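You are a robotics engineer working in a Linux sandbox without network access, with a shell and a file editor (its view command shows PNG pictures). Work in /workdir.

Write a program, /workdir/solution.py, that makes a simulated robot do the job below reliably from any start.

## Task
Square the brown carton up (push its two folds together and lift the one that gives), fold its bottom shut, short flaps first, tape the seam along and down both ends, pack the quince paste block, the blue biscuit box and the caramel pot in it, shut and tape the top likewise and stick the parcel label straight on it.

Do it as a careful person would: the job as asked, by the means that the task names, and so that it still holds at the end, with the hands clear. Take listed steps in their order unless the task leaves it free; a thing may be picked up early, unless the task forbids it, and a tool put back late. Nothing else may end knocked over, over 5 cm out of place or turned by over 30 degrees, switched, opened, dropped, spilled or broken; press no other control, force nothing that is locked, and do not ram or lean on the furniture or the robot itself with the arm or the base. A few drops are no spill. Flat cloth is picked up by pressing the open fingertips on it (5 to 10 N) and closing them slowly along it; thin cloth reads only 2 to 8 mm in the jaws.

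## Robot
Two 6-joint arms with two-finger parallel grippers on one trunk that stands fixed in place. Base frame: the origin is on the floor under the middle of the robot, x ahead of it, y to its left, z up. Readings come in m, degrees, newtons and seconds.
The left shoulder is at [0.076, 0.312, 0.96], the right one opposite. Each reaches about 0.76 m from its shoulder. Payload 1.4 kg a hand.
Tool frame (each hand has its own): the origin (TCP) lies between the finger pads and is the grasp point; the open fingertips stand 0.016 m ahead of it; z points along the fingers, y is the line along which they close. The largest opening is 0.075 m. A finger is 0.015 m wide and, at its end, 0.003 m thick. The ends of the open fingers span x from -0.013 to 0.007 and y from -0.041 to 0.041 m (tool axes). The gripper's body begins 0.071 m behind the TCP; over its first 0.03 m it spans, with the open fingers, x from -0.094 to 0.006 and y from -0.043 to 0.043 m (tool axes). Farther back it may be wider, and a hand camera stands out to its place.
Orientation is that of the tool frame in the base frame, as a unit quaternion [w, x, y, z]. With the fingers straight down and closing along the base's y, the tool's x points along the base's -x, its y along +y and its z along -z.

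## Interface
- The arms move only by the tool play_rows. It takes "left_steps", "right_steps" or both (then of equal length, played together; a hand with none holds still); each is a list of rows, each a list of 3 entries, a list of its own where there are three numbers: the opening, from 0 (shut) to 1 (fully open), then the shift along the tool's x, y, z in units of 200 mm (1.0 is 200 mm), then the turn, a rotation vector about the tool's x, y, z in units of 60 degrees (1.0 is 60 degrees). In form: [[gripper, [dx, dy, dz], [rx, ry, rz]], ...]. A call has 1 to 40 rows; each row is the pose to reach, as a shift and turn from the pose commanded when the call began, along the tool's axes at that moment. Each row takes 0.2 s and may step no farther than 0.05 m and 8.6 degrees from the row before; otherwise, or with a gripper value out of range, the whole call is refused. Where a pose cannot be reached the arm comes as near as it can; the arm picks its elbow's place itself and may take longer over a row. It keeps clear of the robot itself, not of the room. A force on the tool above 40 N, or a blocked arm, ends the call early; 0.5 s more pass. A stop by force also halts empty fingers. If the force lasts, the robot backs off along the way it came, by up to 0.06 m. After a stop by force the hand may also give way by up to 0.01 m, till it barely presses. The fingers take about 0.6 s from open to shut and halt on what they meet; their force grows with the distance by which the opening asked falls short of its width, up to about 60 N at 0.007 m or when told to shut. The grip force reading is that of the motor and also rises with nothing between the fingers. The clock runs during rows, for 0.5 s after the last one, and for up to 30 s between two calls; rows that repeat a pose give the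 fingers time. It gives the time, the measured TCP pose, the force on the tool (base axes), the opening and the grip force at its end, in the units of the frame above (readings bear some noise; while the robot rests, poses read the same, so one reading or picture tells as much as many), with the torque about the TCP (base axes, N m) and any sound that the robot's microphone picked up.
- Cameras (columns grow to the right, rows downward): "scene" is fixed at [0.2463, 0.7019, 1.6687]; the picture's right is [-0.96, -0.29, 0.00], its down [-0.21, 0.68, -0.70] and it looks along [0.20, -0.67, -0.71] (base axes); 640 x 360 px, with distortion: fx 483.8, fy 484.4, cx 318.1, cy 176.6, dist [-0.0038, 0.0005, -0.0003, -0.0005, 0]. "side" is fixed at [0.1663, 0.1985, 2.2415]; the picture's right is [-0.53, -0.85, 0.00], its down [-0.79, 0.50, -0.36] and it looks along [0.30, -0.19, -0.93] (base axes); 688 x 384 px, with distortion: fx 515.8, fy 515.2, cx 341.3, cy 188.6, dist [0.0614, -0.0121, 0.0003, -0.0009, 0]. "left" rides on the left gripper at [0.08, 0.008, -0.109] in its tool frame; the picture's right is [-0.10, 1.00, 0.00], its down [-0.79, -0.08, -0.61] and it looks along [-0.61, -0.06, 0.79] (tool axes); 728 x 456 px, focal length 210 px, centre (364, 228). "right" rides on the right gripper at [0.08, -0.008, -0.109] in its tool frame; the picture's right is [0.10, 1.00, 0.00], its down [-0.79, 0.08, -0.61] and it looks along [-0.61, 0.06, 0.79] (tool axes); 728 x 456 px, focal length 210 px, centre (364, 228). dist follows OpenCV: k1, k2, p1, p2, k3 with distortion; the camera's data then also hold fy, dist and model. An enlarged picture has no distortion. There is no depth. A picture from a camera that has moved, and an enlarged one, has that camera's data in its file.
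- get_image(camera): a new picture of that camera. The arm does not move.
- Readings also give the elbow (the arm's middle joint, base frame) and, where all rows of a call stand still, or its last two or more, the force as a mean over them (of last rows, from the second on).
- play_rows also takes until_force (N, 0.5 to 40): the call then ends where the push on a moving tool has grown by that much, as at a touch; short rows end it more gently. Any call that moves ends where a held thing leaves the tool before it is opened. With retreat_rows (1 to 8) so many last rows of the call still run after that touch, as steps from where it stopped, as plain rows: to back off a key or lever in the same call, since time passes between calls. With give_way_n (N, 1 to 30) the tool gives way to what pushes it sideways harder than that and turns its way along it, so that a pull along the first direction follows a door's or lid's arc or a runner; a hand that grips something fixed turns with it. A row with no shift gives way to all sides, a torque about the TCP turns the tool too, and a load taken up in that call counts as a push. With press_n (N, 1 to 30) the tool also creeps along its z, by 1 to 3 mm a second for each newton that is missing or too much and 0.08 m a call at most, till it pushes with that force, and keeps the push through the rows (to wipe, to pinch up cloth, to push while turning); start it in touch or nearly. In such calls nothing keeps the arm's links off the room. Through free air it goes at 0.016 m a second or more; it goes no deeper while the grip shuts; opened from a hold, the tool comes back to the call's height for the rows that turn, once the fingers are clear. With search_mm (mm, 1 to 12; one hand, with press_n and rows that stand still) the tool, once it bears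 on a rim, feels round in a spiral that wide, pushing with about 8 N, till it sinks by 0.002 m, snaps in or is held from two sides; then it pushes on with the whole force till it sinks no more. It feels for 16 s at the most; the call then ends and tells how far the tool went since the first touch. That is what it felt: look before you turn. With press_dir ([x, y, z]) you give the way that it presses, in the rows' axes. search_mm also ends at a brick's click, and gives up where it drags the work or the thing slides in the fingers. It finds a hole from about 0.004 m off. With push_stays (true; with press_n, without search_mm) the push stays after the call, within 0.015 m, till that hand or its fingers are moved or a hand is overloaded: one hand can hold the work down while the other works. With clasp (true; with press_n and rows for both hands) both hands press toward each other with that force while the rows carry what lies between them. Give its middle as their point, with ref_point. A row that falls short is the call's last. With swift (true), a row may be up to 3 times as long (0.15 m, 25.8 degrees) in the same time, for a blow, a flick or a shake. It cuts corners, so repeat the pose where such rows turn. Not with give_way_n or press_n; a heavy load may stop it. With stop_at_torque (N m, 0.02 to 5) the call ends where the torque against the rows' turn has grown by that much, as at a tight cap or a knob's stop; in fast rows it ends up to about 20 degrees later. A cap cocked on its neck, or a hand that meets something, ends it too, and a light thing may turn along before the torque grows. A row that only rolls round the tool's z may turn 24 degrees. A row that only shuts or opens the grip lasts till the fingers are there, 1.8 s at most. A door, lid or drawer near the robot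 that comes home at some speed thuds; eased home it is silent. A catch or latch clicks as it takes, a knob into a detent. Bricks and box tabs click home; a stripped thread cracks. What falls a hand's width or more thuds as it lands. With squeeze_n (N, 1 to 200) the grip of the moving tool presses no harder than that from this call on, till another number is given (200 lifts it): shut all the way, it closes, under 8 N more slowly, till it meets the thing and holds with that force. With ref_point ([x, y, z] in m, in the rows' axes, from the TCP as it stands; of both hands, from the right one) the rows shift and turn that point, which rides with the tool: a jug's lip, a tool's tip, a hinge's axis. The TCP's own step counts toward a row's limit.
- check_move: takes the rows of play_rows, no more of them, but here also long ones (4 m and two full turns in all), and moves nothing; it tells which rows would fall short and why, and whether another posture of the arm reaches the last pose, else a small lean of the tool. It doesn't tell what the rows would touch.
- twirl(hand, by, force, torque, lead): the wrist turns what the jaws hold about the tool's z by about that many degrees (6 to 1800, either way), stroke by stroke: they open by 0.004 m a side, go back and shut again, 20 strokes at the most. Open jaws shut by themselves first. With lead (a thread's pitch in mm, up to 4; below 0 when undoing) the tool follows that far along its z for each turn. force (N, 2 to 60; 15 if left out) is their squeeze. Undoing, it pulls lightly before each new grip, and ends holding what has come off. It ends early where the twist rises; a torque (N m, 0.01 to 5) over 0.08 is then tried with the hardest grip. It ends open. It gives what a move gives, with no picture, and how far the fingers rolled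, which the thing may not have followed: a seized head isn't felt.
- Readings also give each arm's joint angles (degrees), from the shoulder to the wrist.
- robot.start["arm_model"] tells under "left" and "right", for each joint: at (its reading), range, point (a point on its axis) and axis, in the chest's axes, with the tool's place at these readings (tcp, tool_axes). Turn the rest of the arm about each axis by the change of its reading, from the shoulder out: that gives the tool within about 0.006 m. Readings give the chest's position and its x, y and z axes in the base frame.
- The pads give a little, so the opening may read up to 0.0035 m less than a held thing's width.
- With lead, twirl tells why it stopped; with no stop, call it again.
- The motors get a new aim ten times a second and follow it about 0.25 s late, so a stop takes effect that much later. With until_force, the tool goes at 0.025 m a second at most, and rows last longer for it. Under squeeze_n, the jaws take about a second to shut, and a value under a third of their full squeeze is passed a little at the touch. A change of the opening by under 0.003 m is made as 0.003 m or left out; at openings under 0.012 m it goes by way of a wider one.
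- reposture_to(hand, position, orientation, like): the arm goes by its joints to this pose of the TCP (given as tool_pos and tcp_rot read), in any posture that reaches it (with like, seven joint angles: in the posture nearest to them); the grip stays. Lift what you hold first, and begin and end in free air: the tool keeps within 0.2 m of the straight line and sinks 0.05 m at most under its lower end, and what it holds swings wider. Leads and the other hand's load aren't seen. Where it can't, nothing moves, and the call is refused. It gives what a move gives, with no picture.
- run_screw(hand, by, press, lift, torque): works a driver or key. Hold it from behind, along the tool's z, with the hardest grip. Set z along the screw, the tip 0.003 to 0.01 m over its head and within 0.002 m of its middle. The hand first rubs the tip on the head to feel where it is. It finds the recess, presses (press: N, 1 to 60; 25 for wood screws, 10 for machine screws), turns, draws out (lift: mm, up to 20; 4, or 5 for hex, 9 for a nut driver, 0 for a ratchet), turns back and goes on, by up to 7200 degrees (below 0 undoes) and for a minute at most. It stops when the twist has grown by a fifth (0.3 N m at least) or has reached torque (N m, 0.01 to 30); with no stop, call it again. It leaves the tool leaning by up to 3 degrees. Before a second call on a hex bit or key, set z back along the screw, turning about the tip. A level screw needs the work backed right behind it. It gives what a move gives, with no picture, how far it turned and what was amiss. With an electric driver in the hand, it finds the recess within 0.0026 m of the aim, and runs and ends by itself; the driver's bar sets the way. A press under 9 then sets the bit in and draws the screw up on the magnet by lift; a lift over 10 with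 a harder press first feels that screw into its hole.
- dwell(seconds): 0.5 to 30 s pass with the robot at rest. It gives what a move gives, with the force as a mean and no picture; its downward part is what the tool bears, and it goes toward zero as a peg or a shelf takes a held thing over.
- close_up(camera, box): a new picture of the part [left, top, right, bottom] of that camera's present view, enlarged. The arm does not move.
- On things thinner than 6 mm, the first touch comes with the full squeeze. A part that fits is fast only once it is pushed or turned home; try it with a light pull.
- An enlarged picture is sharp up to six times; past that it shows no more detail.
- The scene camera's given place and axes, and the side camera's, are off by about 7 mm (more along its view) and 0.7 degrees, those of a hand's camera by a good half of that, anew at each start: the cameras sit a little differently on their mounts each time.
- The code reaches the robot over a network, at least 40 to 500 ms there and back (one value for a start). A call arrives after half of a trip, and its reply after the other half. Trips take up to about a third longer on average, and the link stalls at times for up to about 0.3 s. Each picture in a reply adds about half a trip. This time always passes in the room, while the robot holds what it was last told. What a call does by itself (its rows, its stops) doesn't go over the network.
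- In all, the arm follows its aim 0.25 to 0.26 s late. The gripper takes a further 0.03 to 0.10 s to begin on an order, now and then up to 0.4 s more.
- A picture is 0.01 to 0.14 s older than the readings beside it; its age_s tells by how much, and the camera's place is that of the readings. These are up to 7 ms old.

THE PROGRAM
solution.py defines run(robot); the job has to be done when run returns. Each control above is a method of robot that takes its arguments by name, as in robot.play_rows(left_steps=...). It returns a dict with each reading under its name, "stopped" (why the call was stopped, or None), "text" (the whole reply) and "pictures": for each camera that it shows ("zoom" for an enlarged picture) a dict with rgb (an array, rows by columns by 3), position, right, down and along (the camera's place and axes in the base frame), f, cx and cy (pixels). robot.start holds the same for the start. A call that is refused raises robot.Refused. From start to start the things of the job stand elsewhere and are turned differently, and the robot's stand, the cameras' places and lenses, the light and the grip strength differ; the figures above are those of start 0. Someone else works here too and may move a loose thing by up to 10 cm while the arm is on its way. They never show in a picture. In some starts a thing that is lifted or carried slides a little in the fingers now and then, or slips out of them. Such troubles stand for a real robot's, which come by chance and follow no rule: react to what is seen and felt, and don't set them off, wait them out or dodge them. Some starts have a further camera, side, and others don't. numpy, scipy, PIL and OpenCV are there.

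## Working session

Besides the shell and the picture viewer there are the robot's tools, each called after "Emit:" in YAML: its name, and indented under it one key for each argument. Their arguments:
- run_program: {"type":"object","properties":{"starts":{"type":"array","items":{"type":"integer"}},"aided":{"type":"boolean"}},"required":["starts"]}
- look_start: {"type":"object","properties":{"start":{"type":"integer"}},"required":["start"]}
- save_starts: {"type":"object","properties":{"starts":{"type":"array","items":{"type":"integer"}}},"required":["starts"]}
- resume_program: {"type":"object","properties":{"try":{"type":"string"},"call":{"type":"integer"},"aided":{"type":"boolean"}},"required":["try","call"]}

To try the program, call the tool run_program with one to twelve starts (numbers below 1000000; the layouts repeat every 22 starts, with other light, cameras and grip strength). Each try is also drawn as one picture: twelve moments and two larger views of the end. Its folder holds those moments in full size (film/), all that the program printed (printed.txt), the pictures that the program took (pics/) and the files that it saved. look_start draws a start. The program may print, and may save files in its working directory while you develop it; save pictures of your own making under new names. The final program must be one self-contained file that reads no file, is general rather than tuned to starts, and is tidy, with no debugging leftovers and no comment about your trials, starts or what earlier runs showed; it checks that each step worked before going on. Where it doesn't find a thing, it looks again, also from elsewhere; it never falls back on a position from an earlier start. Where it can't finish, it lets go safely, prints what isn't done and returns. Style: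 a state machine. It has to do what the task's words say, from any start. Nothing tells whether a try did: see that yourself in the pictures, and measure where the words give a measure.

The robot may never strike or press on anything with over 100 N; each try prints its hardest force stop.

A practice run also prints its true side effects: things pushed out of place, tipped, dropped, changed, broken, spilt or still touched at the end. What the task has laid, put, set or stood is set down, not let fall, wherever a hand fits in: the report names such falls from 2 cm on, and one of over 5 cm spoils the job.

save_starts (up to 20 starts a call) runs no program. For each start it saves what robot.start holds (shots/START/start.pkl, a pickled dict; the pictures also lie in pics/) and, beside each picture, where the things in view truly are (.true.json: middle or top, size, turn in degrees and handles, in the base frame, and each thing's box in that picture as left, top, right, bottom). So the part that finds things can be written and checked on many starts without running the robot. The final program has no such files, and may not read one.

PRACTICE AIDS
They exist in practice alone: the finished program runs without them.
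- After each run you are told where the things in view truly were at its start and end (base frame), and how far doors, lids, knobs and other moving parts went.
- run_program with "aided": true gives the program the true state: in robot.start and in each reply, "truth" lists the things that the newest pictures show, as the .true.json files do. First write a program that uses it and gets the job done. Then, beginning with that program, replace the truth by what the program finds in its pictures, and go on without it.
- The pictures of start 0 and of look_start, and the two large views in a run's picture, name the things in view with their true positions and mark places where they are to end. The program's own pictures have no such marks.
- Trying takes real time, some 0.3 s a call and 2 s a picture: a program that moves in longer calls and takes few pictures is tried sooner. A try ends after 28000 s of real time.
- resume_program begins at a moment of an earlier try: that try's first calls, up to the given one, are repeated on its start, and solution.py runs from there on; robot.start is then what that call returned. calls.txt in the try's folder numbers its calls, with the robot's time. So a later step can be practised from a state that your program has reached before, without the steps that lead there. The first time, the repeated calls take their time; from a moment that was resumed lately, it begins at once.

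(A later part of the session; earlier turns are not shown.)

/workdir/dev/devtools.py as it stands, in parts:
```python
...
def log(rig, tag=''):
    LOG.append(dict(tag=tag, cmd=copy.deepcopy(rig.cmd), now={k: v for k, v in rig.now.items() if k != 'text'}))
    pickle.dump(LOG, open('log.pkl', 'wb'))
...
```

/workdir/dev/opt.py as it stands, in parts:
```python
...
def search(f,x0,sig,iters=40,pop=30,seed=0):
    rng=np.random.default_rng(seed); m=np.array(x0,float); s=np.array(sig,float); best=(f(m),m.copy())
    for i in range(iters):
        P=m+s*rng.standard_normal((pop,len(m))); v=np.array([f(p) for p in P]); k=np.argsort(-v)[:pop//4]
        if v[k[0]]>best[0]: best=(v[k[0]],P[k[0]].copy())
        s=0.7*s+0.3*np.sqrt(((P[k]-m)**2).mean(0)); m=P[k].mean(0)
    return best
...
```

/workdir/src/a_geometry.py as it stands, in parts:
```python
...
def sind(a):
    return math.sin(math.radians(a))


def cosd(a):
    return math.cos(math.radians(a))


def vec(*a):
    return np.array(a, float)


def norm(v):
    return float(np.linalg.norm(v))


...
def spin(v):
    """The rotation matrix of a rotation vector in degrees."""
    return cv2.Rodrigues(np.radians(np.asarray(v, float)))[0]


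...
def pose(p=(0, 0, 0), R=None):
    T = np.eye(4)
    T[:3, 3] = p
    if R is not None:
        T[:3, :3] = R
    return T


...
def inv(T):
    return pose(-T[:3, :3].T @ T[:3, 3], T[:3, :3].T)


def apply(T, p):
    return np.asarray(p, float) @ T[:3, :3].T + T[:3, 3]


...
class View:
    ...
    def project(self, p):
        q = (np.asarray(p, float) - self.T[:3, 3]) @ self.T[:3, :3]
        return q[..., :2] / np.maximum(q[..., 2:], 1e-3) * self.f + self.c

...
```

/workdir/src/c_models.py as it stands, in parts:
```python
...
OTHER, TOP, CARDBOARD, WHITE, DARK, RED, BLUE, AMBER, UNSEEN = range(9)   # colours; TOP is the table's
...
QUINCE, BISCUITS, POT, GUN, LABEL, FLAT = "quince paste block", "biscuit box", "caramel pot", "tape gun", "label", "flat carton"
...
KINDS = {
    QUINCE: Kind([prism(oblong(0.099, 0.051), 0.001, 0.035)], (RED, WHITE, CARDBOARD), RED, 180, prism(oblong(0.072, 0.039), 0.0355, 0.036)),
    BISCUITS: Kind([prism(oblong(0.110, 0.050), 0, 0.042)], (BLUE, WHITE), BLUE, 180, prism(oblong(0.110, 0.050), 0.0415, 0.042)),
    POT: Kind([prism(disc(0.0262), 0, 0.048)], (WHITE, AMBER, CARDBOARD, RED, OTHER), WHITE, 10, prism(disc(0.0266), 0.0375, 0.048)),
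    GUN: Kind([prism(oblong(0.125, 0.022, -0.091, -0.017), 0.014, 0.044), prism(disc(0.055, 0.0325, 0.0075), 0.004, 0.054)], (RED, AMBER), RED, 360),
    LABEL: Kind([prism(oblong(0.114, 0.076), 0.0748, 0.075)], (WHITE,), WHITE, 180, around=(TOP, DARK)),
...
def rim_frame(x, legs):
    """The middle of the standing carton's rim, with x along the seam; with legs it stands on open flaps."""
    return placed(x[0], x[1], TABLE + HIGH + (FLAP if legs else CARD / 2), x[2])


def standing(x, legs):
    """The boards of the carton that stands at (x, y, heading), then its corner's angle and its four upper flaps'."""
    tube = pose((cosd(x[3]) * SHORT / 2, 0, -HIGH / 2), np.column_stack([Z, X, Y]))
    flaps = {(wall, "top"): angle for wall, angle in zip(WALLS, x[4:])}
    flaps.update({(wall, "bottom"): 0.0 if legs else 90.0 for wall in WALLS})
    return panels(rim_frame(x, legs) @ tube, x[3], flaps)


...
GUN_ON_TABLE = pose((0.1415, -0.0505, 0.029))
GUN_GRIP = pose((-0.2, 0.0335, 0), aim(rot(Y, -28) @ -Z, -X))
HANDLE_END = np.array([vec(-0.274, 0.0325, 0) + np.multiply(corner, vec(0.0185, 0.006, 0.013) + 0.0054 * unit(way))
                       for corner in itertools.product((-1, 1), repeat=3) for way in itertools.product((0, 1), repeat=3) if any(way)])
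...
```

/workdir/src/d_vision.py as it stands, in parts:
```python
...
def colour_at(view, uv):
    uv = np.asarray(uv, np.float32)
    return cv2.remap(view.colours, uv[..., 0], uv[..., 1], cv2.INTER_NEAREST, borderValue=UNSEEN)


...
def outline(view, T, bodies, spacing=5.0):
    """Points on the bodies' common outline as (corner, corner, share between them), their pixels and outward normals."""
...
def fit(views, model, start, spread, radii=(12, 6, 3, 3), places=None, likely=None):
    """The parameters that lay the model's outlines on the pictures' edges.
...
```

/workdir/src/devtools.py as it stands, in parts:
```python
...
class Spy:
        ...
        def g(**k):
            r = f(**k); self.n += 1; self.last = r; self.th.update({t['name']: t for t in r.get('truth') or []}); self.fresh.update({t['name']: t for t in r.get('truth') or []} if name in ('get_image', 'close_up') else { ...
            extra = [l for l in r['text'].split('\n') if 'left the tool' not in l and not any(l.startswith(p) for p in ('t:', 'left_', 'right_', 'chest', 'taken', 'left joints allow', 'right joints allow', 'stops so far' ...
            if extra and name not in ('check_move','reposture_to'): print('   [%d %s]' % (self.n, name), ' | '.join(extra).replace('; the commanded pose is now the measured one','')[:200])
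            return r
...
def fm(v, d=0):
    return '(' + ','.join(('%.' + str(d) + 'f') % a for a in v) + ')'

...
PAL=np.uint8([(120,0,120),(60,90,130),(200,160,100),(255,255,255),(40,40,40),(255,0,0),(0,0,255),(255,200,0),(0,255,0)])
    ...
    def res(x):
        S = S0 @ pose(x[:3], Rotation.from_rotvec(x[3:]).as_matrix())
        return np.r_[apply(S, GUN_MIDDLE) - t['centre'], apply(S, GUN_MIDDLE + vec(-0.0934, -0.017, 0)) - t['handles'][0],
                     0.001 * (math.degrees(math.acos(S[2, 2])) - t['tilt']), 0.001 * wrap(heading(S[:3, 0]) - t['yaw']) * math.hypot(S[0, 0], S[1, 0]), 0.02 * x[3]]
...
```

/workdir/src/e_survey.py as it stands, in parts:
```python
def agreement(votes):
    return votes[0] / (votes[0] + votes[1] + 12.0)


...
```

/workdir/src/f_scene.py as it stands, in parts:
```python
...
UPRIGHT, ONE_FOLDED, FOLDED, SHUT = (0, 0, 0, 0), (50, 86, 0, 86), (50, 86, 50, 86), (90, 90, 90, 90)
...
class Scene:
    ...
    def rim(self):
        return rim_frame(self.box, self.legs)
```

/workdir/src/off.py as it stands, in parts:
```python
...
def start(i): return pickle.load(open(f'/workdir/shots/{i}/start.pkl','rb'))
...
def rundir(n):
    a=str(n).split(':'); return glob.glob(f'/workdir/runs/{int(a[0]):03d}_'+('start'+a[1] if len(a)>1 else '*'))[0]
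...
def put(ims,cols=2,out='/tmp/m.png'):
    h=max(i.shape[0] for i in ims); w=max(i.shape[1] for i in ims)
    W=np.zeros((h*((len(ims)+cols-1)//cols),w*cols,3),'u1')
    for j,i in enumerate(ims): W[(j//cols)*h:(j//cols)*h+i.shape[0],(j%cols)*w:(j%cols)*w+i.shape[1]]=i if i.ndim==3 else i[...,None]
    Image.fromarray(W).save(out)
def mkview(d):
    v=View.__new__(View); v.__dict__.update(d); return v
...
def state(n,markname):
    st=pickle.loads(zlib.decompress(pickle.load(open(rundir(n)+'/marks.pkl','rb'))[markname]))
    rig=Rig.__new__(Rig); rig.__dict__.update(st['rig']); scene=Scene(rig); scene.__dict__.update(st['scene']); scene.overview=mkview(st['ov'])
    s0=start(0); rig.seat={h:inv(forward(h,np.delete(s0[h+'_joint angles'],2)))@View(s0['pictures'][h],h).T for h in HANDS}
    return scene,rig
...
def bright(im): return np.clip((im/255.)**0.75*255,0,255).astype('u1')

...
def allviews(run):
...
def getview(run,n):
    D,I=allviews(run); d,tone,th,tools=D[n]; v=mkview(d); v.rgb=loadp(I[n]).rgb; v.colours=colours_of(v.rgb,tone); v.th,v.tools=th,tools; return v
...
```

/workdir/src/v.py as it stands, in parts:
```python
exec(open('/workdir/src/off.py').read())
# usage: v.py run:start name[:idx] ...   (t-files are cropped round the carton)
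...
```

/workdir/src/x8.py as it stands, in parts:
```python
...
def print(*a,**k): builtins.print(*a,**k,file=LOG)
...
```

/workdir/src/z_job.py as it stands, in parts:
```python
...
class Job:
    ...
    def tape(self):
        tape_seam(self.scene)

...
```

Emit:
resume_program:
  try: "095_start36"
  call: 312
  aided: true

```text
start 36: the program ran to its end; ended at 511 s after 38 calls; force stops 0; side effects: gal carton back bottom is still touched; gal carton front bottom is still touched; gal gun is still touched; picture: runs/096_start36/film.png
truly, at the start (base frame, m): brown carton middle [0.475, -0.18, 0.742], turned -90.0 degrees; quince paste block middle [0.586, 0.156, 0.758], turned 172.0 degrees; brown carton inside top [0.43, -0.18, 0.813], turned -90.0 degrees; blue biscuit box middle [0.396, 0.177, 0.761], turned 178.0 degrees; caramel pot middle [0.63, -0.091, 0.764], turned -176.0 degrees; parcel label middle [0.665, 0.01, 0.815], turned -90.0 degrees; brown carton back bottom flap middle [0.389, -0.32, 0.751], turned to 0.0 degrees (shut 90.0, open 0.0); brown carton front bottom flap middle [0.389, -0.18, 0.742], turned to 0.0 degrees (shut 90.0, open 0.0); brown carton right bottom flap middle [0.392, -0.355, 0.744], turned to -0.0 degrees (shut 90.0, open 0.0); brown carton back wall middle [0.475, -0.32, 0.751], turned to 178.0 degrees (shut 90.0, open 0.0); brown carton left bottom flap middle [0.393, -0.145, 0.748], turned to 0.0 degrees (shut 90.0, open 0.0); brown carton right wall middle [0.475, -0.355, 0.744], turned to 2.0 degrees (shut 90.0, open 0.0); brown carton left wall middle [0.475, -0.145, 0.748], turned to 2.0 degrees (shut 90.0, open 0.0); brown carton back top flap middle [0.561, -0.32, 0.751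], turned to 0.0 degrees (shut 90.0, open 0.0); brown carton right top flap middle [0.557, -0.355, 0.744], turned to -0.0 degrees (shut 90.0, open 0.0); brown carton front top flap middle [0.561, -0.18, 0.742], turned to 0.0 degrees (shut 90.0, open 0.0)
truly, at the end (base frame, m): brown carton middle [0.454, -0.11, 0.861], turned 169.0 degrees; quince paste block middle [0.55, 0.242, 0.758], turned 179.0 degrees; brown carton inside top [0.44, -0.181, 0.906], turned 169.0 degrees; blue biscuit box middle [0.528, 0.329, 0.761], turned 179.0 degrees; caramel pot middle [0.351, 0.336, 0.764], turned -176.0 degrees; parcel label middle [0.665, 0.01, 0.815], turned -90.0 degrees; brown carton right bottom flap middle [0.37, -0.167, 0.908], turned to 90.0 degrees (shut 90.0, open 0.0); brown carton back bottom flap middle [0.432, -0.216, 0.912], turned to 90.3 degrees (shut 90.0, open 0.0); brown carton front bottom flap middle [0.447, -0.145, 0.912], turned to 90.3 degrees (shut 90.0, open 0.0); red tape gun middle [0.526, -0.209, 1.092], turned -3.0 degrees; brown carton right wall middle [0.335, -0.16, 0.861], turned to 89.5 degrees (shut 90.0, open 0.0); brown carton back wall middle [0.425, -0.251, 0.861], turned to 90.5 degrees (shut 90.0, open 0.0); brown carton left bottom flap middle [0.509, -0.195, 0.908], turned to 90.0 degrees (shut 90.0, open 0.0); brown carton right top flap middle [0.335, -0.16, 0.779], turned to 0.0 degrees (shut 90.0, open 0.0); brown carton back top flap middle [0.425, -0.252, 0.775], turned to -0.7 degrees (shut 90.0, open 0.0); brown carton front top flap middle [0.454, -0.112, 0.775], turned to 2.6 degrees (shut 90.0, open 0.0)
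truly, parts that move: brown carton back bottom flap turns from 90 (shut) to 0 (open) degrees: 0 at the start, -11.8 to 90.3 on the way, 90.3 at the end; brown carton front bottom flap turns from 90 (shut) to 0 (open) degrees: 0 at the start, -1.2 to 90.3 on the way, 90.3 at the end; brown carton right bottom flap turns from 90 (shut) to 0 (open) degrees: -0 at the start, -0 to 117.4 on the way, 90 at the end; brown carton back wall turns from 90 (shut) to 0 (open) degrees: 178 at the start, 45 to 178 on the way, 90.5 at the end; brown carton left bottom flap turns from 90 (shut) to 0 (open) degrees: 0 at the start, 0 to 117.3 on the way, 90 at the end; brown carton right wall turns from 90 (shut) to 0 (open) degrees: 2 at the start, 2 to 135 on the way, 89.5 at the end; brown carton left wall turns from 90 (shut) to 0 (open) degrees: 2 at the start, 2 to 135 on the way, 89.1 at the end; brown carton back top flap turns from 90 (shut) to 0 (open) degrees: 0 at the start, -2.4 to 6.2 on the way, -0.7 at the end
   confirm (-2,0,0) 0.92
   hold (-63,-6,1)
 slid (4.3,1.6,2.7) [[68.  9.]] R(136,3,22)T(134,-3,28,79,-0,-2)
 slid (-3.7,1.4,2.3) [[79.  8.]] R(137,4,-37)T(137,-5,-34,80,1,-1)
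 slid (-1.0,1.0,2.7) [[76.  8.]] R(68,3,30)T(70,-6,32,78,-0,-2)
```

```bash
cd /workdir/src; cat > /tmp/a.py <<'E'
exec(open('/workdir/src/off.py').read())
O=pickle.load(open(rundir('96')+'/g.pkl','rb'))
put([bright(O[0][0][1]['rgb']),bright(O[0][0][2]['rgb']),bright(O[1][0][1]['rgb']),bright(O[0][0][0]['rgb'])],2)
E
python3 /tmp/a.py
```

```text
(no output)
```

View /tmp/m.png

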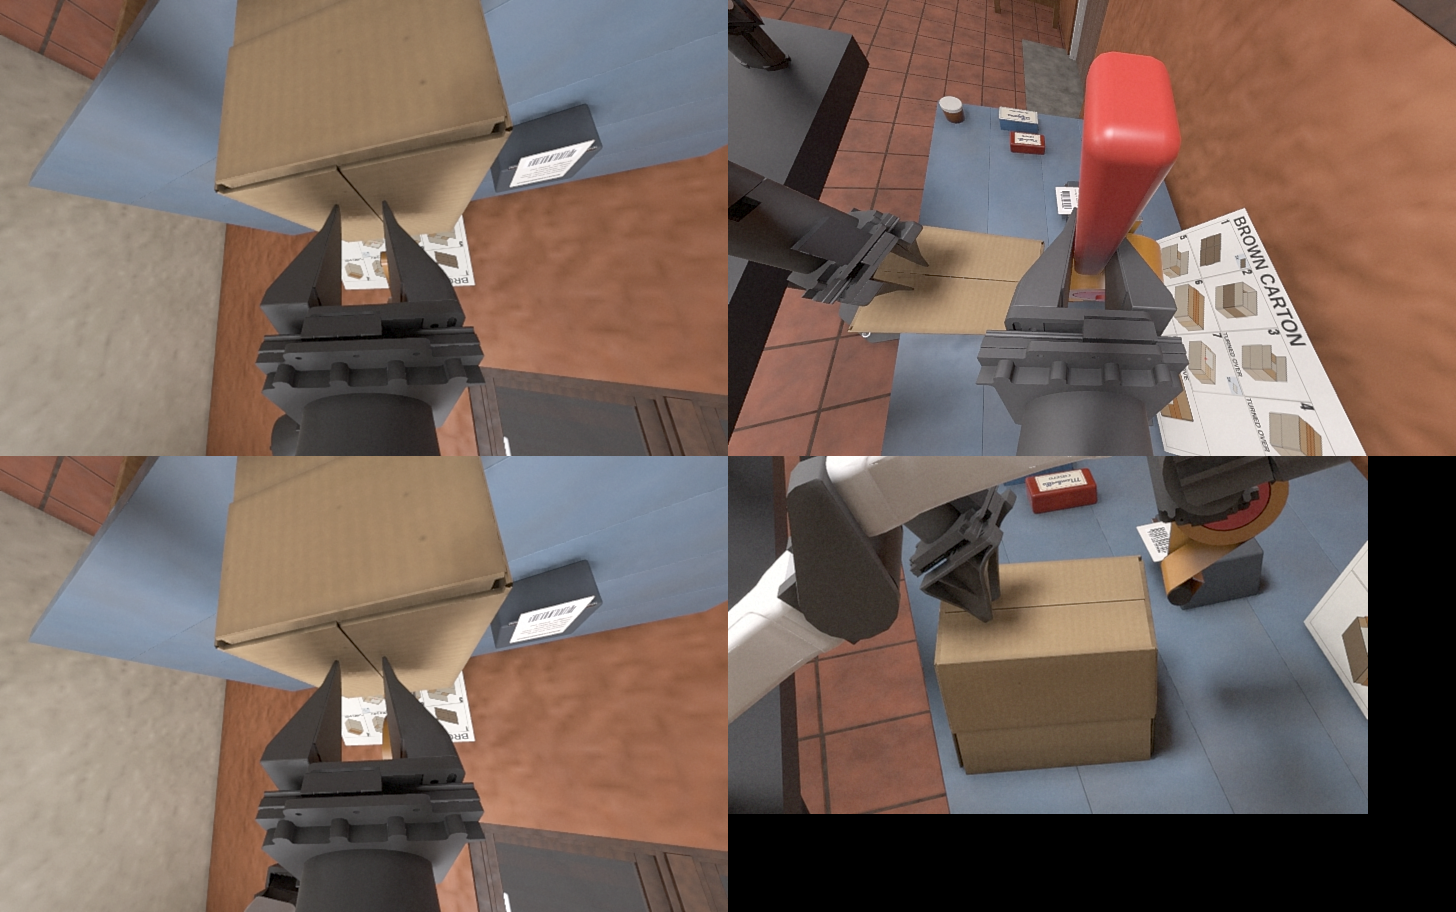

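```bash
cd /workdir/src; cat > /tmp/g.py <<'E'
exec(open('/workdir/src/off.py').read())
import re
def nums(s): return np.array([float(a) for a in s.split(',')])
C=[]
for d in sorted(glob.glob('/workdir/runs/09[05]_*')+glob.glob('/workdir/runs/089_*')):
    r=os.path.basename(d).replace('_start',':'); L=open(d+'/log.txt').read()
    for m in re.finditer(r'MARK tape(\d+).*?(?=MARK|\Z)',L,re.S):
        s=m.group(0); h=re.search(r'held box \((.*?)\) e \((.*?)\)',s); RT=re.findall(r'R\(([-\d,]*)\)T\(([-\d,]*)\)',s)
        if not h or len(RT)<2: continue
        box=(nums(h.group(1))+nums(h.group(2)))*(.001,.001,1,1,1,1,1,1); box0=box.copy(); seen=nums(re.search(r'seen \((.*?)\)',s).group(1))*(.001,.001,1)
        if norm(seen[:2])>.009: box[:3]+=seen
        legs='MARK turn' not in L[:m.start()]
        D,I=allviews(r); ns=[n for n in sorted(D) if n>int(m.group(1)) and D[n][0]['camera']=='right']
        W=rim_frame(box,legs); out=[]
        for k,(R,T) in enumerate(RT[1:]):
            R,T=nums(R),nums(T)
            for n in ns:
                p=(inv(W)@D[n][3]['right']@inv(GUN_GRIP))[:3,3]
                if norm(p-R/1000)<.03: break
            else: break
            v=getview(r,n); S=v.tools['right']@inv(GUN_GRIP)
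            if k==0: off=apply(inv(S)@W,R/1000)
            out.append((dict(v.__dict__),S@pose(off),T))
        C.append((r,legs,box0,out))
pickle.dump(C,open('/tmp/C.pkl','wb')); print(len(C))
E
python3 /tmp/g.py; cat > /tmp/a.py <<'E'
exec(open('/workdir/src/off.py').read())
C=pickle.load(open('/tmp/C.pkl','rb')); E=[[],[],[]]
for r,legs,box,out in C:
    s='%-7s%d'%(r,legs); W=rim_frame(box,legs); B=[apply(inv(W),b) for b in standing(box,legs)]
    for k,(d,S,T) in enumerate(out):
        v=mkview(d)
        def F(x): return W@pose(x[:3],spin(x[3:]))
        x,votes=fit([v],lambda x:[([apply(F(x),b) for b in B],(CARDBOARD,AMBER) if 0 else (CARDBOARD,),(TOP,WHITE))],np.zeros(6),(.015,.015,.008,1.5,1.5,4),(20,12,6,3,3))
        e0=T[:3]-1000*apply(inv(W),S[:3,3]); e1=T[:3]-1000*apply(inv(F(x)),S[:3,3]); E[k].append(np.r_[e0,e1])
        s+=' | %s%s%d'%(fm(e0),fm(e1),votes[0][0])
    print(s)
for e in E: print(fm(np.mean(e,0),1),fm(np.std(e,0),1))
E
python3 /tmp/a.py
```

```text
34
089:15 1 | (1,-5,6)(1,-3,7)93 | (-1,-7,4)(2,-1,3)32 | (-2,-5,6)(-5,-2,6)27
089:15 0 | (-7,-2,6)(-2,0,7)106 | (-0,-5,7)(1,-2,8)82 | (-4,-2,6)(-6,-2,6)15
089:6  1 | (0,-5,2)(-0,-1,4)105 | (0,-8,2)(-1,-2,4)67 | (-2,-6,5)(-5,-2,3)36
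089:6  0 | (-10,-6,-1)(-3,-2,3)152 | (-2,-6,-3)(-1,-1,-2)89 | (2,-6,-2)(0,-3,-2)19
090:11 1 | (0,-7,3)(-2,-0,4)112 | (-1,-6,2)(-2,-0,4)67 | (-1,-2,6)(-6,0,5)36
090:11 0 | (1,0,5)(-2,-1,5)165 | (1,-3,-0)(-2,-2,1)104 | (1,-3,-0)(-5,-2,-1)31
090:16 1 | (0,-2,2)(-0,0,4)85 | (-2,-5,0)(3,-1,0)29 | (-1,-6,-1)(-4,-2,-1)21
090:16 0 | (-6,-5,-1)(-1,1,3)112 | (-2,-5,1)(-1,-1,3)80 | (-2,-4,-0)(-4,-0,-0)14
090:17 1 | (0,-4,3)(-1,-3,4)107 | (-0,-5,2)(-1,-3,5)68 | (0,-4,4)(-6,-4,4)38
090:18 1 | (1,-3,4)(2,-2,4)97 | (-0,-6,2)(-2,-4,5)56 | (-2,-4,4)(-5,-3,4)28
090:19 1 | (5,-2,-1)(-0,-1,2)103 | (3,-9,1)(2,-5,4)60 | (3,-7,4)(-4,-4,3)27
090:19 0 | (6,2,-2)(-3,-1,3)188 | (1,-7,2)(-0,-3,6)93 | (2,-3,3)(-4,-2,3)20
090:7  1 | (20,1,6)(-3,-3,11)116
090:7  1 | (18,-2,-6)(-4,-6,0)111 | (-2,-12,2)(-5,-7,4)73 | (10,-6,2)(-2,-7,0)36
095:23 1 | (-1,-7,6)(0,-2,7)112 | (-1,-4,3)(0,-0,4)91 | (-3,-1,2)(-5,-2,2)23
095:23 0 | (-7,2,3)(-2,1,3)155 | (-3,-2,4)(-2,0,3)89 | (-3,0,2)(-4,-0,1)11
095:24 1 | (-2,-7,4)(-2,-4,6)100 | (-4,-8,2)(-4,-3,4)55 | (-3,-7,7)(-6,-6,6)33
095:24 0 | (-3,-5,3)(-1,-6,5)162 | (-3,-6,3)(-1,-6,5)90 | (-3,-4,3)(-7,-5,2)37
095:30 1 | (1,3,4)(0,4,5)71 | (1,0,1)(-1,5,-1)36 | (1,6,6)(1,7,6)19
095:30 0 | (4,1,4)(2,1,5)94 | (1,-2,-0)(-1,-1,2)43 | (-1,5,2)(-3,1,2)23
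095:31 1
095:34 1 | (0,-6,4)(-1,-2,4)116 | (0,-7,3)(-1,-2,5)83 | (-0,-8,4)(-7,-4,4)30
095:34 0 | (0,-3,5)(-4,-1,5)173
095:34 0 | (4,-5,6)(-0,-2,6)173
095:34 0 | (1,-4,5)(-3,-2,5)172
095:34 0 | (2,-4,5)(-2,-1,4)176 | (-0,-9,3)(-1,-4,4)122 | (-1,-17,4)(-5,-16,3)12
095:36 1 | (-2,-5,3)(-5,-1,6)135
095:36 1 | (1,-5,3)(1,-0,5)124
095:36 1 | (-3,-7,3)(-4,-3,5)113
095:36 1 | (-0,-8,3)(-1,-4,6)103
095:39 1 | (1,6,4)(-1,11,7)108 | (-0,6,-2)(-0,10,1)77 | (2,8,1)(-2,11,0)24
095:39 0 | (-1,0,3)(-3,1,4)171 | (1,-0,2)(1,2,3)93 | (-0,4,2)(-6,2,1)34
095:43 1 | (0,-6,6)(-0,0,4)117 | (1,-5,5)(-0,-1,6)73 | (-1,1,8)(-7,-0,8)36
095:43 0 | (0,-4,5)(-0,-2,5)170 | (-2,-7,3)(-3,-2,2)99 | (-0,-3,4)(-5,-2,3)31
(0.7,-3.1,3.2,-1.3,-1.0,4.8) (5.7,3.3,2.7,1.7,2.9,1.8)
(-0.5,-5.1,1.9,-0.8,-1.3,3.5) (1.5,3.5,2.0,1.8,3.4,2.2)
(-0.4,-2.8,3.3,-4.5,-1.8,2.6) (2.7,5.0,2.6,2.0,4.6,2.6)
```

```bash
cd /workdir/runs; for s in 39 30 34 24 31; do echo "== $s"; grep -o "slid ([-0-9.,]*) \[.*" 095_start$s/log.txt | sed 's/slid //; s/\[\[ */[/; s/\]\]/]/; s/\. */ /3; s/  */ /g' | awk '{printf "%s;", $0} END{print ""}' | cut -c1-760; done
```

```text
== 39
(1.4,2.2,2 1) [75. 6.] R(122,-149,29)T(119,-141,32,49,2,-3);(0.6,2.1,3 1) [73. 9.] R(139,0,-37)T(140,6,-33,79,0,-4);(4.7,1.2,3 2) [65. 7.] R(52,-2,12)T(50,3,14,69,0,-2);(0.2,1.0,3 8) [69. 4.] R(-117,6,3)T(-119,13,2,46,3,-2);(1.1,2.3,-2 0) [73. 11.] R(120,-149,28)T(117,-154,30,50,-0,-1);(-0.9,1.7,-0 1) [81. 10.] R(138,0,-41)T(137,0,-38,79,-2,-2);(0.7,1.0,-0 1) [87. 10.] R(45,-0,11)T(44,-2,14,72,-1,0);(-0.6,0.9,0 6) [80. 11.] R(-104,6,15)T(-106,6,13,44,1,-1);
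== 30
(-1.3,-1.4,-0 9) [90. 10.] R(122,-152,31)T(123,-151,34,48,1,-2);(-0.4,-1.6,-0 5) [90. 8.] R(140,1,-39)T(141,4,-35,79,0,-2);(0.3,-2.0,0 3) [86. 9.] R(48,1,12)T(46,-0,14,72,-1,0);(-0.4,-2.3,0 3) [96. 10.] R(-100,2,18)T(-103,5,22,42,1,-2);(0.4,-1.5,-0 9) [89. 8.] R(123,-149,38)T(119,-149,40,49,0,-2);(-1.0,-1.6,-0 5) [88. 9.] R(135,0,-30)T(139,1,-26,79,-1,-2);(1.4,-1.7,1 0) [81. 7.] R(48,0,13)T(48,-2,14,71,-1,0);(-0.7,-2.2,0 5) [86. 6.] R(-103,3,23)T(-104,6,24,43,0,-1);
== 34
(-1.0,1.3,-1 2) [76. 9.] R(122,-149,32)T(119,-153,34,49,0,-1);(2.7,0.9,-0 4) [89. 10.] R(138,1,-41)T(138,-5,-37,79,1,-1);(-0.0,-0.4,-0 1) [92. 11.] R(47,3,11)T(46,-4,14,71,0,1);(0.3,-0.2,0 8) [92. 11.] R(-102,5,16)T(-103,-1,18,43,1,-1);(-0.2,-0.5,-2 0) [78. 11.] R(124,-150,32)T(121,-157,35,49,0,-1);(-1.4,0.6,-1 9) [81. 11.] R(120,-150,29)T(117,-155,32,49,0,-1);(-0.4,0.3,-1 1) [80. 11.] R(141,4,-36)T(141,1,-31,80,1,-1);(-0.2,0.7,-2 2) [76. 11.] R(122,-148,29)T(120,-154,32,49,1,-1);(-1.4,0.8,1 0) [78. 10.] R(140,2,-35)T(144,-3,-29,79,1,-1);(-1.9,0.5,-2 7) [77. 11.] R(120,-150,30)T(118,-155,32,49,0,-1);(0.9,0.5,0 5) [76. 10.] R(141,-0,-40)T(142,-4,-35,79,1,-1);(-2.1,0.9,-1 3) [76. 10.] R(121,-150,30)T(118,-155,32,50,1,-1);(-0.5,0.3,-1 8) [74. 10.] R(142
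== 24
(1.2,-0.5,0 9) [80. 10.] R(121,-149,28)T(118,-155,30,49,0,-1);(-0.4,-0.3,0 9) [80. 11.] R(142,1,-38)T(140,-6,-34,78,-0,-1);(0.4,-0.8,1 3) [81. 10.] R(47,1,12)T(45,-7,14,72,-1,1);(-1.3,-0.9,1 7) [80. 10.] R(-101,2,17)T(-101,-4,21,42,-0,-1);(5.3,-0.2,22 5) [10. 26.] R(128,-161,30)T(103,-19,57,41,27,-27);(-0.0,-0.7,8 1) [63. 1.] R(121,-152,30)T(117,-148,31,49,2,-3);(0.1,0.2,0 4) [80. 11.] R(121,-151,28)T(116,-157,30,50,-0,-1);(-0.2,-0.0,0 7) [77. 11.] R(139,3,-40)T(136,-2,-37,79,-0,-1);(1.0,-0.9,0 9) [82. 10.] R(47,0,11)T(47,-5,14,72,0,1);(-1.6,-1.6,0 8) [81. 11.] R(-101,4,19)T(-100,2,20,43,0,-1);
== 31
(2.3,0.7,6 2) [83. 3.] R(121,-149,28)T(120,-163,30,49,-0,-0);(-1.3,0.7,6 8) [72. 1.] R(139,2,-34)T(142,-12,-31,78,-1,-0);(0.9,0.3,7 4) [75. 3.] R(49,-1,12)T(48,-15,14,70,0,2);(-0.1,-0.1,7 1) [68. 16.] R(-111,10,11)T(-110,-6,11,44,0,-1);(1.0,0.4,11 1) [70. 0.] R(121,-149,30)T(119,-154,31,49,1,-2);(2.3,-0.0,5 9) [78. 2.] R(120,-148,28)T(118,-154,31,48,1,-1);(1.8,0.6,10 7) [66. 0.] R(121,-151,29)T(120,-144,30,49,3,-3);(1.6,0.1,9 4) [64. 5.] R(120,-150,29)T(120,-143,30,48,2,-3);(-1.9,-0.1,3 5) [80. 13.] R(121,-149,31)T(119,-150,33,48,-1,-2);
```

```bash
cd /workdir/src; cat > /tmp/a.py <<'E'
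exec(open('/workdir/src/off.py').read())
C=pickle.load(open('/tmp/C.pkl','rb')); ims=[]
for i in (4,30):
    r,legs,box,out=C[i]; d,S,T=out[0]; v=mkview(d)
    B=[apply(S@inv(GUN_ON_TABLE),b) for b in KINDS[GUN].bodies]+[apply(S,HANDLE_END)]
    for cls in (0,1):
        im=cv2.resize((PAL[v.colours] if cls else bright(v.rgb))[30:330,310:480],None,fx=2,fy=2,interpolation=cv2.INTER_CUBIC)
        for b in B:
            for p in outline(v,v.T,[b])[3]: cv2.circle(im,tuple(np.int32(np.round((p-(310,30))*2+.5))),1,(0,255,0),-1)
        ims.append(im)
put(ims,4); print(fm(apply(inv(S),v.T[:3,3]),3))
E
python3 /tmp/a.py
```

```text
(-0.329,0.021,0.053)
```

View /tmp/m.png

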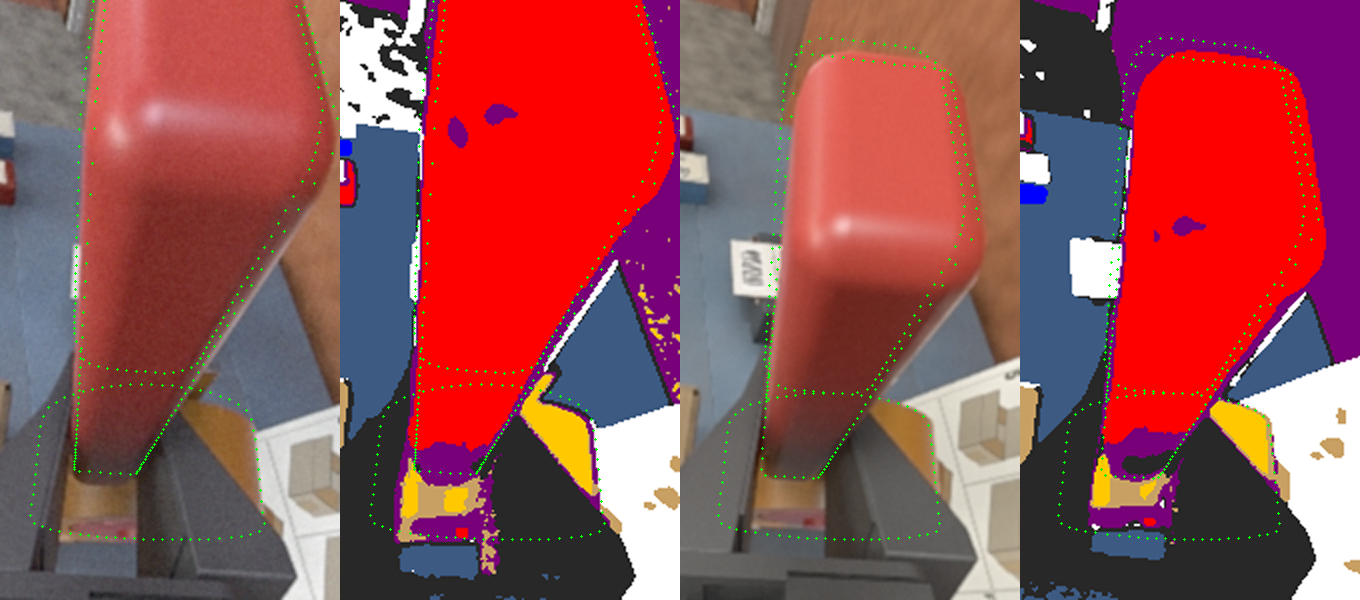

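```bash
cd /workdir/src; cat > /tmp/g.py <<'E'
exec(open('/workdir/src/off.py').read())
import re
def nums(s): return np.array([float(a) for a in s.split(',')])
C=[]
for d in sorted(glob.glob('/workdir/runs/09[05]_*')+glob.glob('/workdir/runs/089_*')):
    r=os.path.basename(d).replace('_start',':'); L=open(d+'/log.txt').read()
    for m in re.finditer(r'MARK tape(\d+).*?(?=MARK|\Z)',L,re.S):
        s=m.group(0); RT=re.findall(r'R\(([-\d,]*)\)T\(([-\d,]*)\)',s)
        scene,rig=state(r,'tape'+m.group(1)); W=scene.rim()
        D,I=allviews(r); ns=[n for n in sorted(D) if n>int(m.group(1)) and D[n][0]['camera']=='right'][:9]; out=[]
        for k,(R,T) in enumerate(RT):
            R,T=nums(R),nums(T)
            for n in ns:
                if norm((inv(W)@D[n][3]['right']@inv(GUN_GRIP))[:3,3]-R/1000)<.04: break
            else: break
            v=getview(r,n); out.append((dict(v.__dict__),v.tools['right'],T))
        C.append((r,scene.legs,vec(*scene.box[:4],*SHUT),scene.box,out))
pickle.dump(C,open('/tmp/C.pkl','wb')); print(len(C))
E
python3 /tmp/g.py; cat > /tmp/a.py <<'E'
exec(open('/workdir/src/off.py').read())
C=pickle.load(open('/tmp/C.pkl','rb')); E=[[],[],[],[]]
ROLL=apply(inv(GUN_ON_TABLE),KINDS[GUN].bodies[1])
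for r,legs,box,box0,out in C:
    s='%-7s%d'%(r,legs); W=rim_frame(box,legs); g=np.zeros(5)
    for k,(d,tool,T) in enumerate(out):
        v=mkview(d); B=[apply(inv(W),b) for b in standing(box if k else box0,legs)]
        def F(x): return W@pose(x[:3],spin(x[3:]))
        x,votes=fit([v],lambda x:[([apply(F(x),b) for b in B],(CARDBOARD,),(TOP,WHITE))],np.zeros(6),(.015,.015,.008,1.5,1.5,4),(20,12,6,3,3))
        def S(g): return tool@inv(GUN_GRIP)@pose(GUN_GRIP[:3,3]+g[:3],spin(vec(0,*g[3:])))@pose(-GUN_GRIP[:3,3])
        g,vo=fit([v],lambda g:[([apply(S(g),HANDLE_END)],(RED,),(OTHER,TOP,WHITE,CARDBOARD,BLUE))]+[([apply(S(g),ROLL)],(AMBER,),(TOP,WHITE,CARDBOARD))]*int(sys.argv[1]),np.zeros(5),(.015,.003,.008,3,1),(50,30,15,8,4,3))
        e1=T[:3]-1000*apply(inv(F(x)),S(g)[:3,3]); E[k].append(e1)
        s+=' |%s z%.0f p%.1f %d'%(fm(e1),1000*g[2],g[3],vo[-1][0])
    if len(sys.argv)>2 and r[:3]=='095' and r[4:] not in ('23','43'): print(s)
for e in E: print(fm(np.median(e,0),1),fm(np.std(e,0),1),fm(np.percentile(np.abs(e-np.median(e,0)),80,axis=0),1))
E
python3 /tmp/a.py 0; echo; python3 /tmp/a.py 3 v
```

```text
49
(-3.9,0.5,3.8) (4.6,26.8,4.9) (1.8,12.5,2.2)
(-0.3,2.0,4.7) (1.4,6.1,1.5) (1.6,4.9,1.6)
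(-1.0,1.5,4.1) (2.0,6.7,1.3) (2.2,6.2,1.3)
(-4.8,0.0,2.7) (2.4,6.8,1.7) (2.7,3.7,2.2)

095:24 1 |(-5,-21,1) z0 p4.0 13 |(-3,-21,5) z-0 p4.3 9 |(-6,-18,5) z1 p4.1 12 |(-6,-20,4) z1 p4.2 9
095:24 0 |(-32,156,34) z13 p2.2 0
095:24 0 |(-4,-5,2) z2 p11.3 15
095:24 0 |(-6,-24,3) z-6 p5.4 12 |(-2,-20,4) z-5 p4.9 13 |(-4,-22,5) z-6 p5.4 14 |(-7,-21,0) z-6 p5.5 13
095:30 1 |(-3,-3,2) z0 p7.0 3 |(-1,8,6) z2 p5.4 16 |(-3,9,2) z2 p5.4 14 |(-1,-4,5) z-2 p8.2 14
095:30 0 |(-4,-11,4) z-3 p7.5 12 |(3,8,5) z1 p4.0 14 |(-1,7,3) z1 p4.0 14 |(-5,11,-0) z2 p3.4 20
095:31 1 |(-7,-9,2) z2 p8.1 13 |(-1,6,4) z6 p5.1 13 |(-4,6,1) z6 p5.3 14 |(-2,-4,2) z3 p7.7 18
095:31 1 |(-8,-4,3) z5 p9.9 17
095:31 1 |(-9,-13,3) z-3 p10.0 15
095:31 1 |(-7,-2,3) z6 p10.6 18
095:31 1 |(-5,-3,3) z8 p9.2 18
095:31 1 |(-7,-12,3) z1 p7.1 13
095:34 1 |(-3,-23,1) z-6 p4.1 11 |(-1,-21,3) z-5 p4.0 10 |(-3,-17,5) z-5 p3.5 12 |(-8,7,2) z3 p-1.8 13
095:34 0 |(-4,-22,3) z-7 p4.1 11
095:34 0 |(-5,7,4) z4 p-1.8 13 |(-2,-24,4) z-6 p4.6 13
095:34 0 |(-4,-22,3) z-8 p3.9 11 |(0,-24,4) z-7 p4.5 10
095:34 0 |(-4,-23,3) z-9 p4.2 12 |(-1,-21,4) z-8 p4.1 13
095:34 0 |(-3,-21,2) z-7 p4.0 10 |(1,-24,3) z-9 p4.7 12 |(-3,-20,5) z-6 p3.5 13 |(-6,-25,2) z-8 p0.9 6
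095:34 0 |(-12,-21,6) z-7 p4.1 10
095:36 1 |(-5,-16,2) z-2 p3.1 10 |(-3,-18,4) z-2 p4.1 12
095:36 1 |(-5,5,4) z6 p3.8 14
095:36 1 |(7,51,-6) z0 p8.2 6
095:36 1 |(-4,-20,3) z-2 p3.9 10 |(-2,-17,5) z-3 p3.4 11
095:36 1 |(-5,-23,3) z-3 p4.5 10 |(-4,-19,4) z-3 p4.2 11
095:36 1 |(-5,6,3) z8 p-1.3 12 |(-1,-13,5) z4 p3.2 11
095:39 1 |(-4,-17,2) z-3 p5.7 11 |(-1,8,6) z4 p1.2 11 |(-4,7,4) z5 p1.4 13 |(-6,21,3) z9 p-1.2 9
095:39 0 |(-4,-22,4) z-7 p4.5 14 |(-2,7,5) z0 p-1.4 8 |(-1,8,3) z1 p-1.3 12 |(-8,16,-1) z3 p-3.0 10
(-4.5,-20.0,2.7) (4.7,28.7,5.0) (2.1,18.8,1.6)
(-0.9,-18.7,4.2) (1.3,11.6,1.6) (1.6,24.1,1.7)
(-2.5,-14.9,4.0) (1.8,12.6,1.0) (1.7,22.3,1.2)
(-6.1,7.8,1.6) (1.8,13.4,1.9) (2.1,14.4,2.5)
```

```bash
cd /workdir/src; cat > /tmp/b.py <<'E'
exec(open('/workdir/src/off.py').read())
C=pickle.load(open('/tmp/C.pkl','rb')); ims=[]
seen=set()
for r,legs,box,box0,out in C:
    if len(out)==4 and r in ('095:24','095:30','095:39','090:19') and r not in seen:
        seen.add(r)
        for d,tool,T in out:
            v=mkview(d); ims.append(np.vstack([cv2.resize(im[210:310,330:460],None,fx=2,fy=1.0,interpolation=cv2.INTER_CUBIC) for im in (bright(v.rgb),PAL[v.colours])]))
put(ims,4)
E
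python3 /tmp/b.py
```

```text
(no output)
```

View /tmp/m.png

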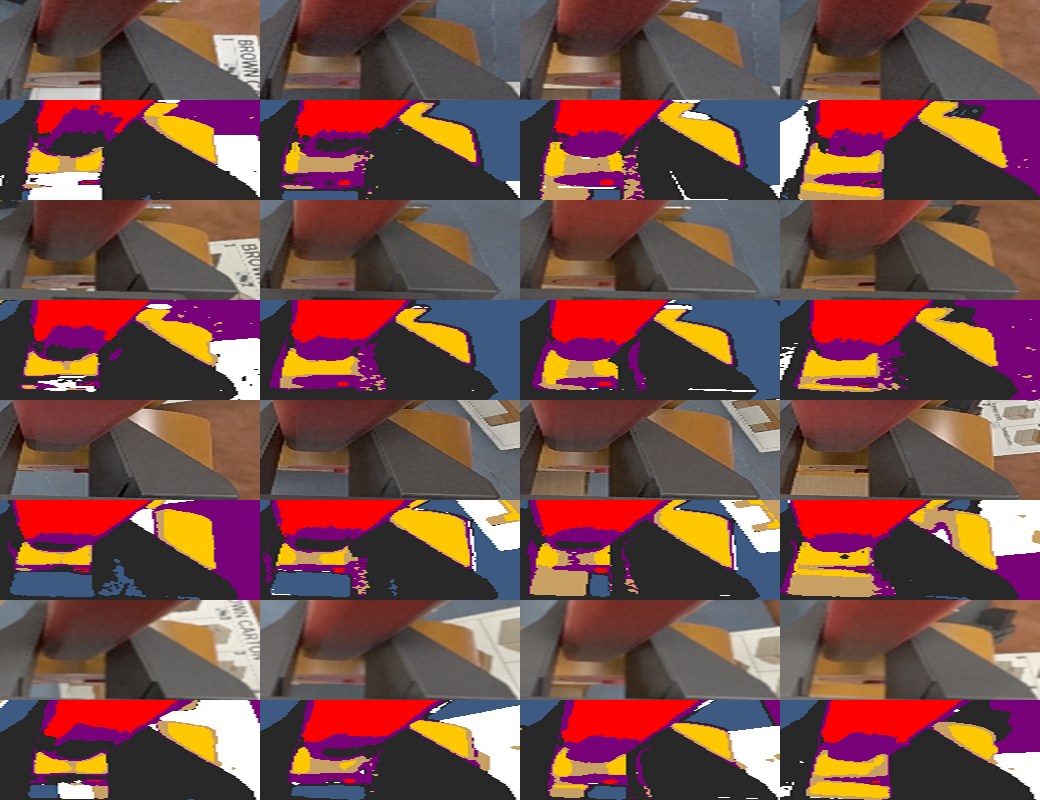

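```bash
cd /workdir/src; cat > /tmp/a.py <<'E'
exec(open('/workdir/src/off.py').read())
C=pickle.load(open('/tmp/C.pkl','rb')); A=[]
for r,legs,box,box0,out in C:
    W=rim_frame(box,legs)
    for k,(d,tool,T) in enumerate(out):
        v=mkview(d); B=[apply(inv(W),b) for b in standing(box if k else box0,legs)]
        def F(x): return W@pose(x[:3],spin(x[3:]))
        x,votes=fit([v],lambda x:[([apply(F(x),b) for b in B],(CARDBOARD,),(TOP,WHITE))],np.zeros(6),(.015,.015,.008,1.5,1.5,4),(20,12,6,3,3))
        S=tool@inv(GUN_GRIP)
        g,vo=fit([v],lambda g:[([apply(S,HANDLE_END+g)],(RED,),(OTHER,TOP,WHITE,CARDBOARD,BLUE))],np.zeros(3),(.015,.003,.015),(50,30,15,8,4,3))
        zs=np.arange(-.055,0,.0005)
        P=[[(-.109+g[0]-.055*cosd(a),.058+.055*sind(a),z) for a in range(46,68,3)] for z in zs]
        am=(colour_at(v,v.project(apply(S,P)))==AMBER).mean(1); sc=np.convolve(am,[1]*8+[-1]*8,'same')/8; i=np.argmax(sc)
        e=T[:3]-1000*apply(inv(F(x))@S,(g[0],0,0))
        A.append((r,k,e[1],1000*g[2],1000*zs[i]+25,sc[i],agreement(vo[0]),e[0],e[2]))
M=np.array([a[1:] for a in A]); ok=(M[:,4]>.5)&(M[:,5]>.6); use=ok&(M[:,0]>0)
X_=np.c_[np.ones(len(M)),M[:,2],M[:,3]]; c=np.linalg.lstsq(X_[use],M[use,1],rcond=None)[0]; res=M[:,1]-X_@c
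print(c,ok.sum(),len(M),'raw',M[use,1].std(),[(fm([res[ok&(M[:,0]==k)].mean(),res[ok&(M[:,0]==k)].std()],1),fm(M[ok&(M[:,0]==k),6:].mean(0),1),fm(M[ok&(M[:,0]==k),6:].std(0),1)) for k in range(4)])
r2=M[:,1]-X_@(0,.92,-1.92); print('geometric',r2[use].mean(),r2[use].std())
for a,e,o in zip(A,res,ok):
    if not o or abs(e)>5: print(a[0],fm(a[1:7],1),'res %.0f'%e)
print(np.percentile((M[ok,2]-M[ok,3])/151*57.3,(0,10,50,90,100)))
E
python3 /tmp/a.py
```

```text
[ 3.4892  0.876  -1.5222] 67 131 raw 8.827304824238103 [('(1.0,4.0)', '(-4.1,3.4)', '(1.3,1.3)'), ('(0.1,1.1)', '(0.5,4.6)', '(2.3,0.7)'), ('(2.8,1.9)', '(-0.5,4.1)', '(1.5,1.7)'), ('(-1.3,3.6)', '(-4.6,3.3)', '(2.4,1.8)')]
geometric 3.842442736879484 3.929527504400086
089:15 (1.0,-1.0,-1.2,4.5,0.3,0.8) res 3
089:15 (2.0,0.9,-1.3,5.5,0.4,0.8) res 7
089:15 (0.0,-0.3,-0.5,6.5,0.5,0.8) res 7
089:15 (1.0,1.3,-1.6,5.0,0.1,0.8) res 7
089:6 (0.0,0.5,-2.8,5.0,0.3,0.9) res 7
089:6 (1.0,0.7,-2.4,5.5,0.2,0.8) res 8
089:6 (2.0,0.3,-1.9,1.0,0.3,0.8) res 0
089:6 (0.0,-0.3,-1.7,4.5,0.4,0.9) res 5
089:6 (1.0,-0.9,-1.5,-20.0,0.3,0.8) res -34
089:6 (2.0,0.8,-0.7,3.0,0.4,0.8) res 2
090:11 (0.0,-1.9,0.6,7.5,0.2,0.8) res 6
090:11 (1.0,-0.4,2.0,9.5,0.1,0.8) res 9
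090:11 (2.0,0.3,2.1,7.5,0.3,0.8) res 6
090:11 (0.0,-3.0,1.8,8.5,0.1,0.8) res 5
090:11 (1.0,-1.0,1.2,21.0,0.1,0.8) res 26
090:11 (2.0,-2.1,2.0,8.5,0.3,0.8) res 6
090:16 (1.0,0.7,0.7,-2.0,0.3,0.8) res -6
090:16 (2.0,-1.0,1.2,5.0,0.3,0.8) res 2
090:16 (3.0,-1.4,1.5,5.5,0.4,0.8) res 2
090:16 (1.0,1.9,-1.4,7.0,0.1,0.8) res 10
090:16 (2.0,-0.2,-0.2,6.0,0.3,0.8) res 6
090:17 (0.0,0.1,-0.3,4.0,0.3,0.8) res 3
090:17 (1.0,1.1,-0.9,5.5,0.2,0.8) res 7
090:17 (3.0,0.3,0.4,-2.0,0.7,0.8) res -7
090:18 (1.0,-1.6,0.9,7.0,0.3,0.8) res 5
090:18 (2.0,-2.9,0.7,7.0,0.5,0.8) res 4
090:19 (1.0,2.2,-3.4,4.0,0.4,0.8) res 8
090:19 (1.0,0.1,-0.3,4.0,0.1,0.8) res 3
090:19 (2.0,-1.2,-0.5,5.0,0.5,0.8) res 3
090:7 (0.0,-4.8,0.0,7.5,0.2,0.7) res 3
090:7 (1.0,-1.5,1.5,13.0,0.0,0.7) res 13
090:7 (1.0,-5.4,1.7,16.0,0.0,0.7) res 14
090:7 (2.0,-6.6,1.8,10.5,0.2,0.7) res 4
090:7 (3.0,-6.7,3.0,11.0,0.4,0.7) res 4
095:23 (1.0,3.9,-3.4,1.5,0.4,0.8) res 6
095:23 (0.0,3.9,-3.9,1.0,0.7,0.9) res 5
095:23 (1.0,5.1,-4.2,-30.0,0.0,0.8) res -40
095:23 (2.0,5.1,-4.0,0.0,0.5,0.8) res 5
095:24 (0.0,-7.2,5.8,5.0,0.8,0.8) res -8
095:24 (3.0,-6.8,6.6,3.5,0.6,0.8) res -11
095:24 (0.0,151.0,21.4,-30.0,0.9,0.2) res 83
095:24 (1.0,2.4,1.4,6.0,0.4,0.8) res 7
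095:24 (2.0,2.3,1.6,5.0,0.6,0.8) res 5
095:30 (1.0,24.9,9.1,-3.0,0.4,0.8) res 9
095:30 (2.0,25.7,9.2,-5.5,0.6,0.8) res 6
095:30 (0.0,17.9,6.5,-1.0,0.6,0.8) res 7
095:30 (1.0,21.1,5.4,-2.5,0.1,0.8) res 9
095:30 (2.0,19.4,6.5,-2.5,0.5,0.9) res 6
095:30 (3.0,20.9,6.1,-4.5,0.8,0.8) res 5
095:34 (0.0,-2.8,0.4,0.5,0.8,0.8) res -6
095:34 (1.0,-1.4,-0.0,7.0,0.5,0.8) res 6
095:34 (3.0,-2.5,0.7,0.0,0.7,0.8) res -7
095:34 (0.0,-4.0,1.4,11.0,0.5,0.8) res 8
095:34 (1.0,-1.7,0.4,15.5,0.1,0.8) res 18
095:34 (1.0,-0.5,-1.1,6.0,0.2,0.8) res 6
095:34 (0.0,0.9,-2.5,2.5,0.4,0.8) res 3
095:34 (1.0,0.6,-1.9,13.5,0.1,0.8) res 19
095:34 (0.0,-0.9,-0.8,7.5,0.8,0.8) res 8
095:34 (1.0,1.1,-2.7,-30.0,0.0,0.8) res -46
095:34 (2.0,-1.5,-0.7,5.5,0.4,0.8) res 4
095:34 (0.0,-1.3,-2.0,5.0,0.4,0.8) res 5
095:36 (0.0,-3.0,2.1,5.5,0.5,0.8) res 0
095:36 (1.0,-1.5,3.0,9.5,0.2,0.8) res 7
095:36 (0.0,78.9,17.3,-30.0,0.0,0.3) res 15
095:36 (0.0,-4.0,2.6,6.0,0.5,0.8) res -1
095:36 (1.0,-2.6,2.2,7.5,0.3,0.8) res 3
095:36 (1.0,-1.6,1.6,8.0,0.1,0.8) res 6
095:36 (1.0,-5.7,7.2,12.5,0.3,0.8) res 4
095:39 (1.0,7.9,6.3,4.5,0.2,0.8) res 6
095:39 (0.0,0.5,-1.3,6.0,0.5,0.8) res 7
095:39 (1.0,1.9,-1.4,8.5,0.1,0.8) res 13
095:43 (1.0,3.4,-3.0,2.5,0.3,0.8) res 6
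095:43 (2.0,2.7,-2.6,3.0,0.5,0.8) res 6
095:43 (0.0,1.9,-3.1,3.0,0.4,0.8) res 6
095:43 (1.0,2.3,-3.5,1.5,0.2,0.8) res 4
095:43 (2.0,1.5,-3.1,4.0,0.3,0.8) res 7
[-4.2644 -2.0905 -0.6744  6.3057 10.5886]
```

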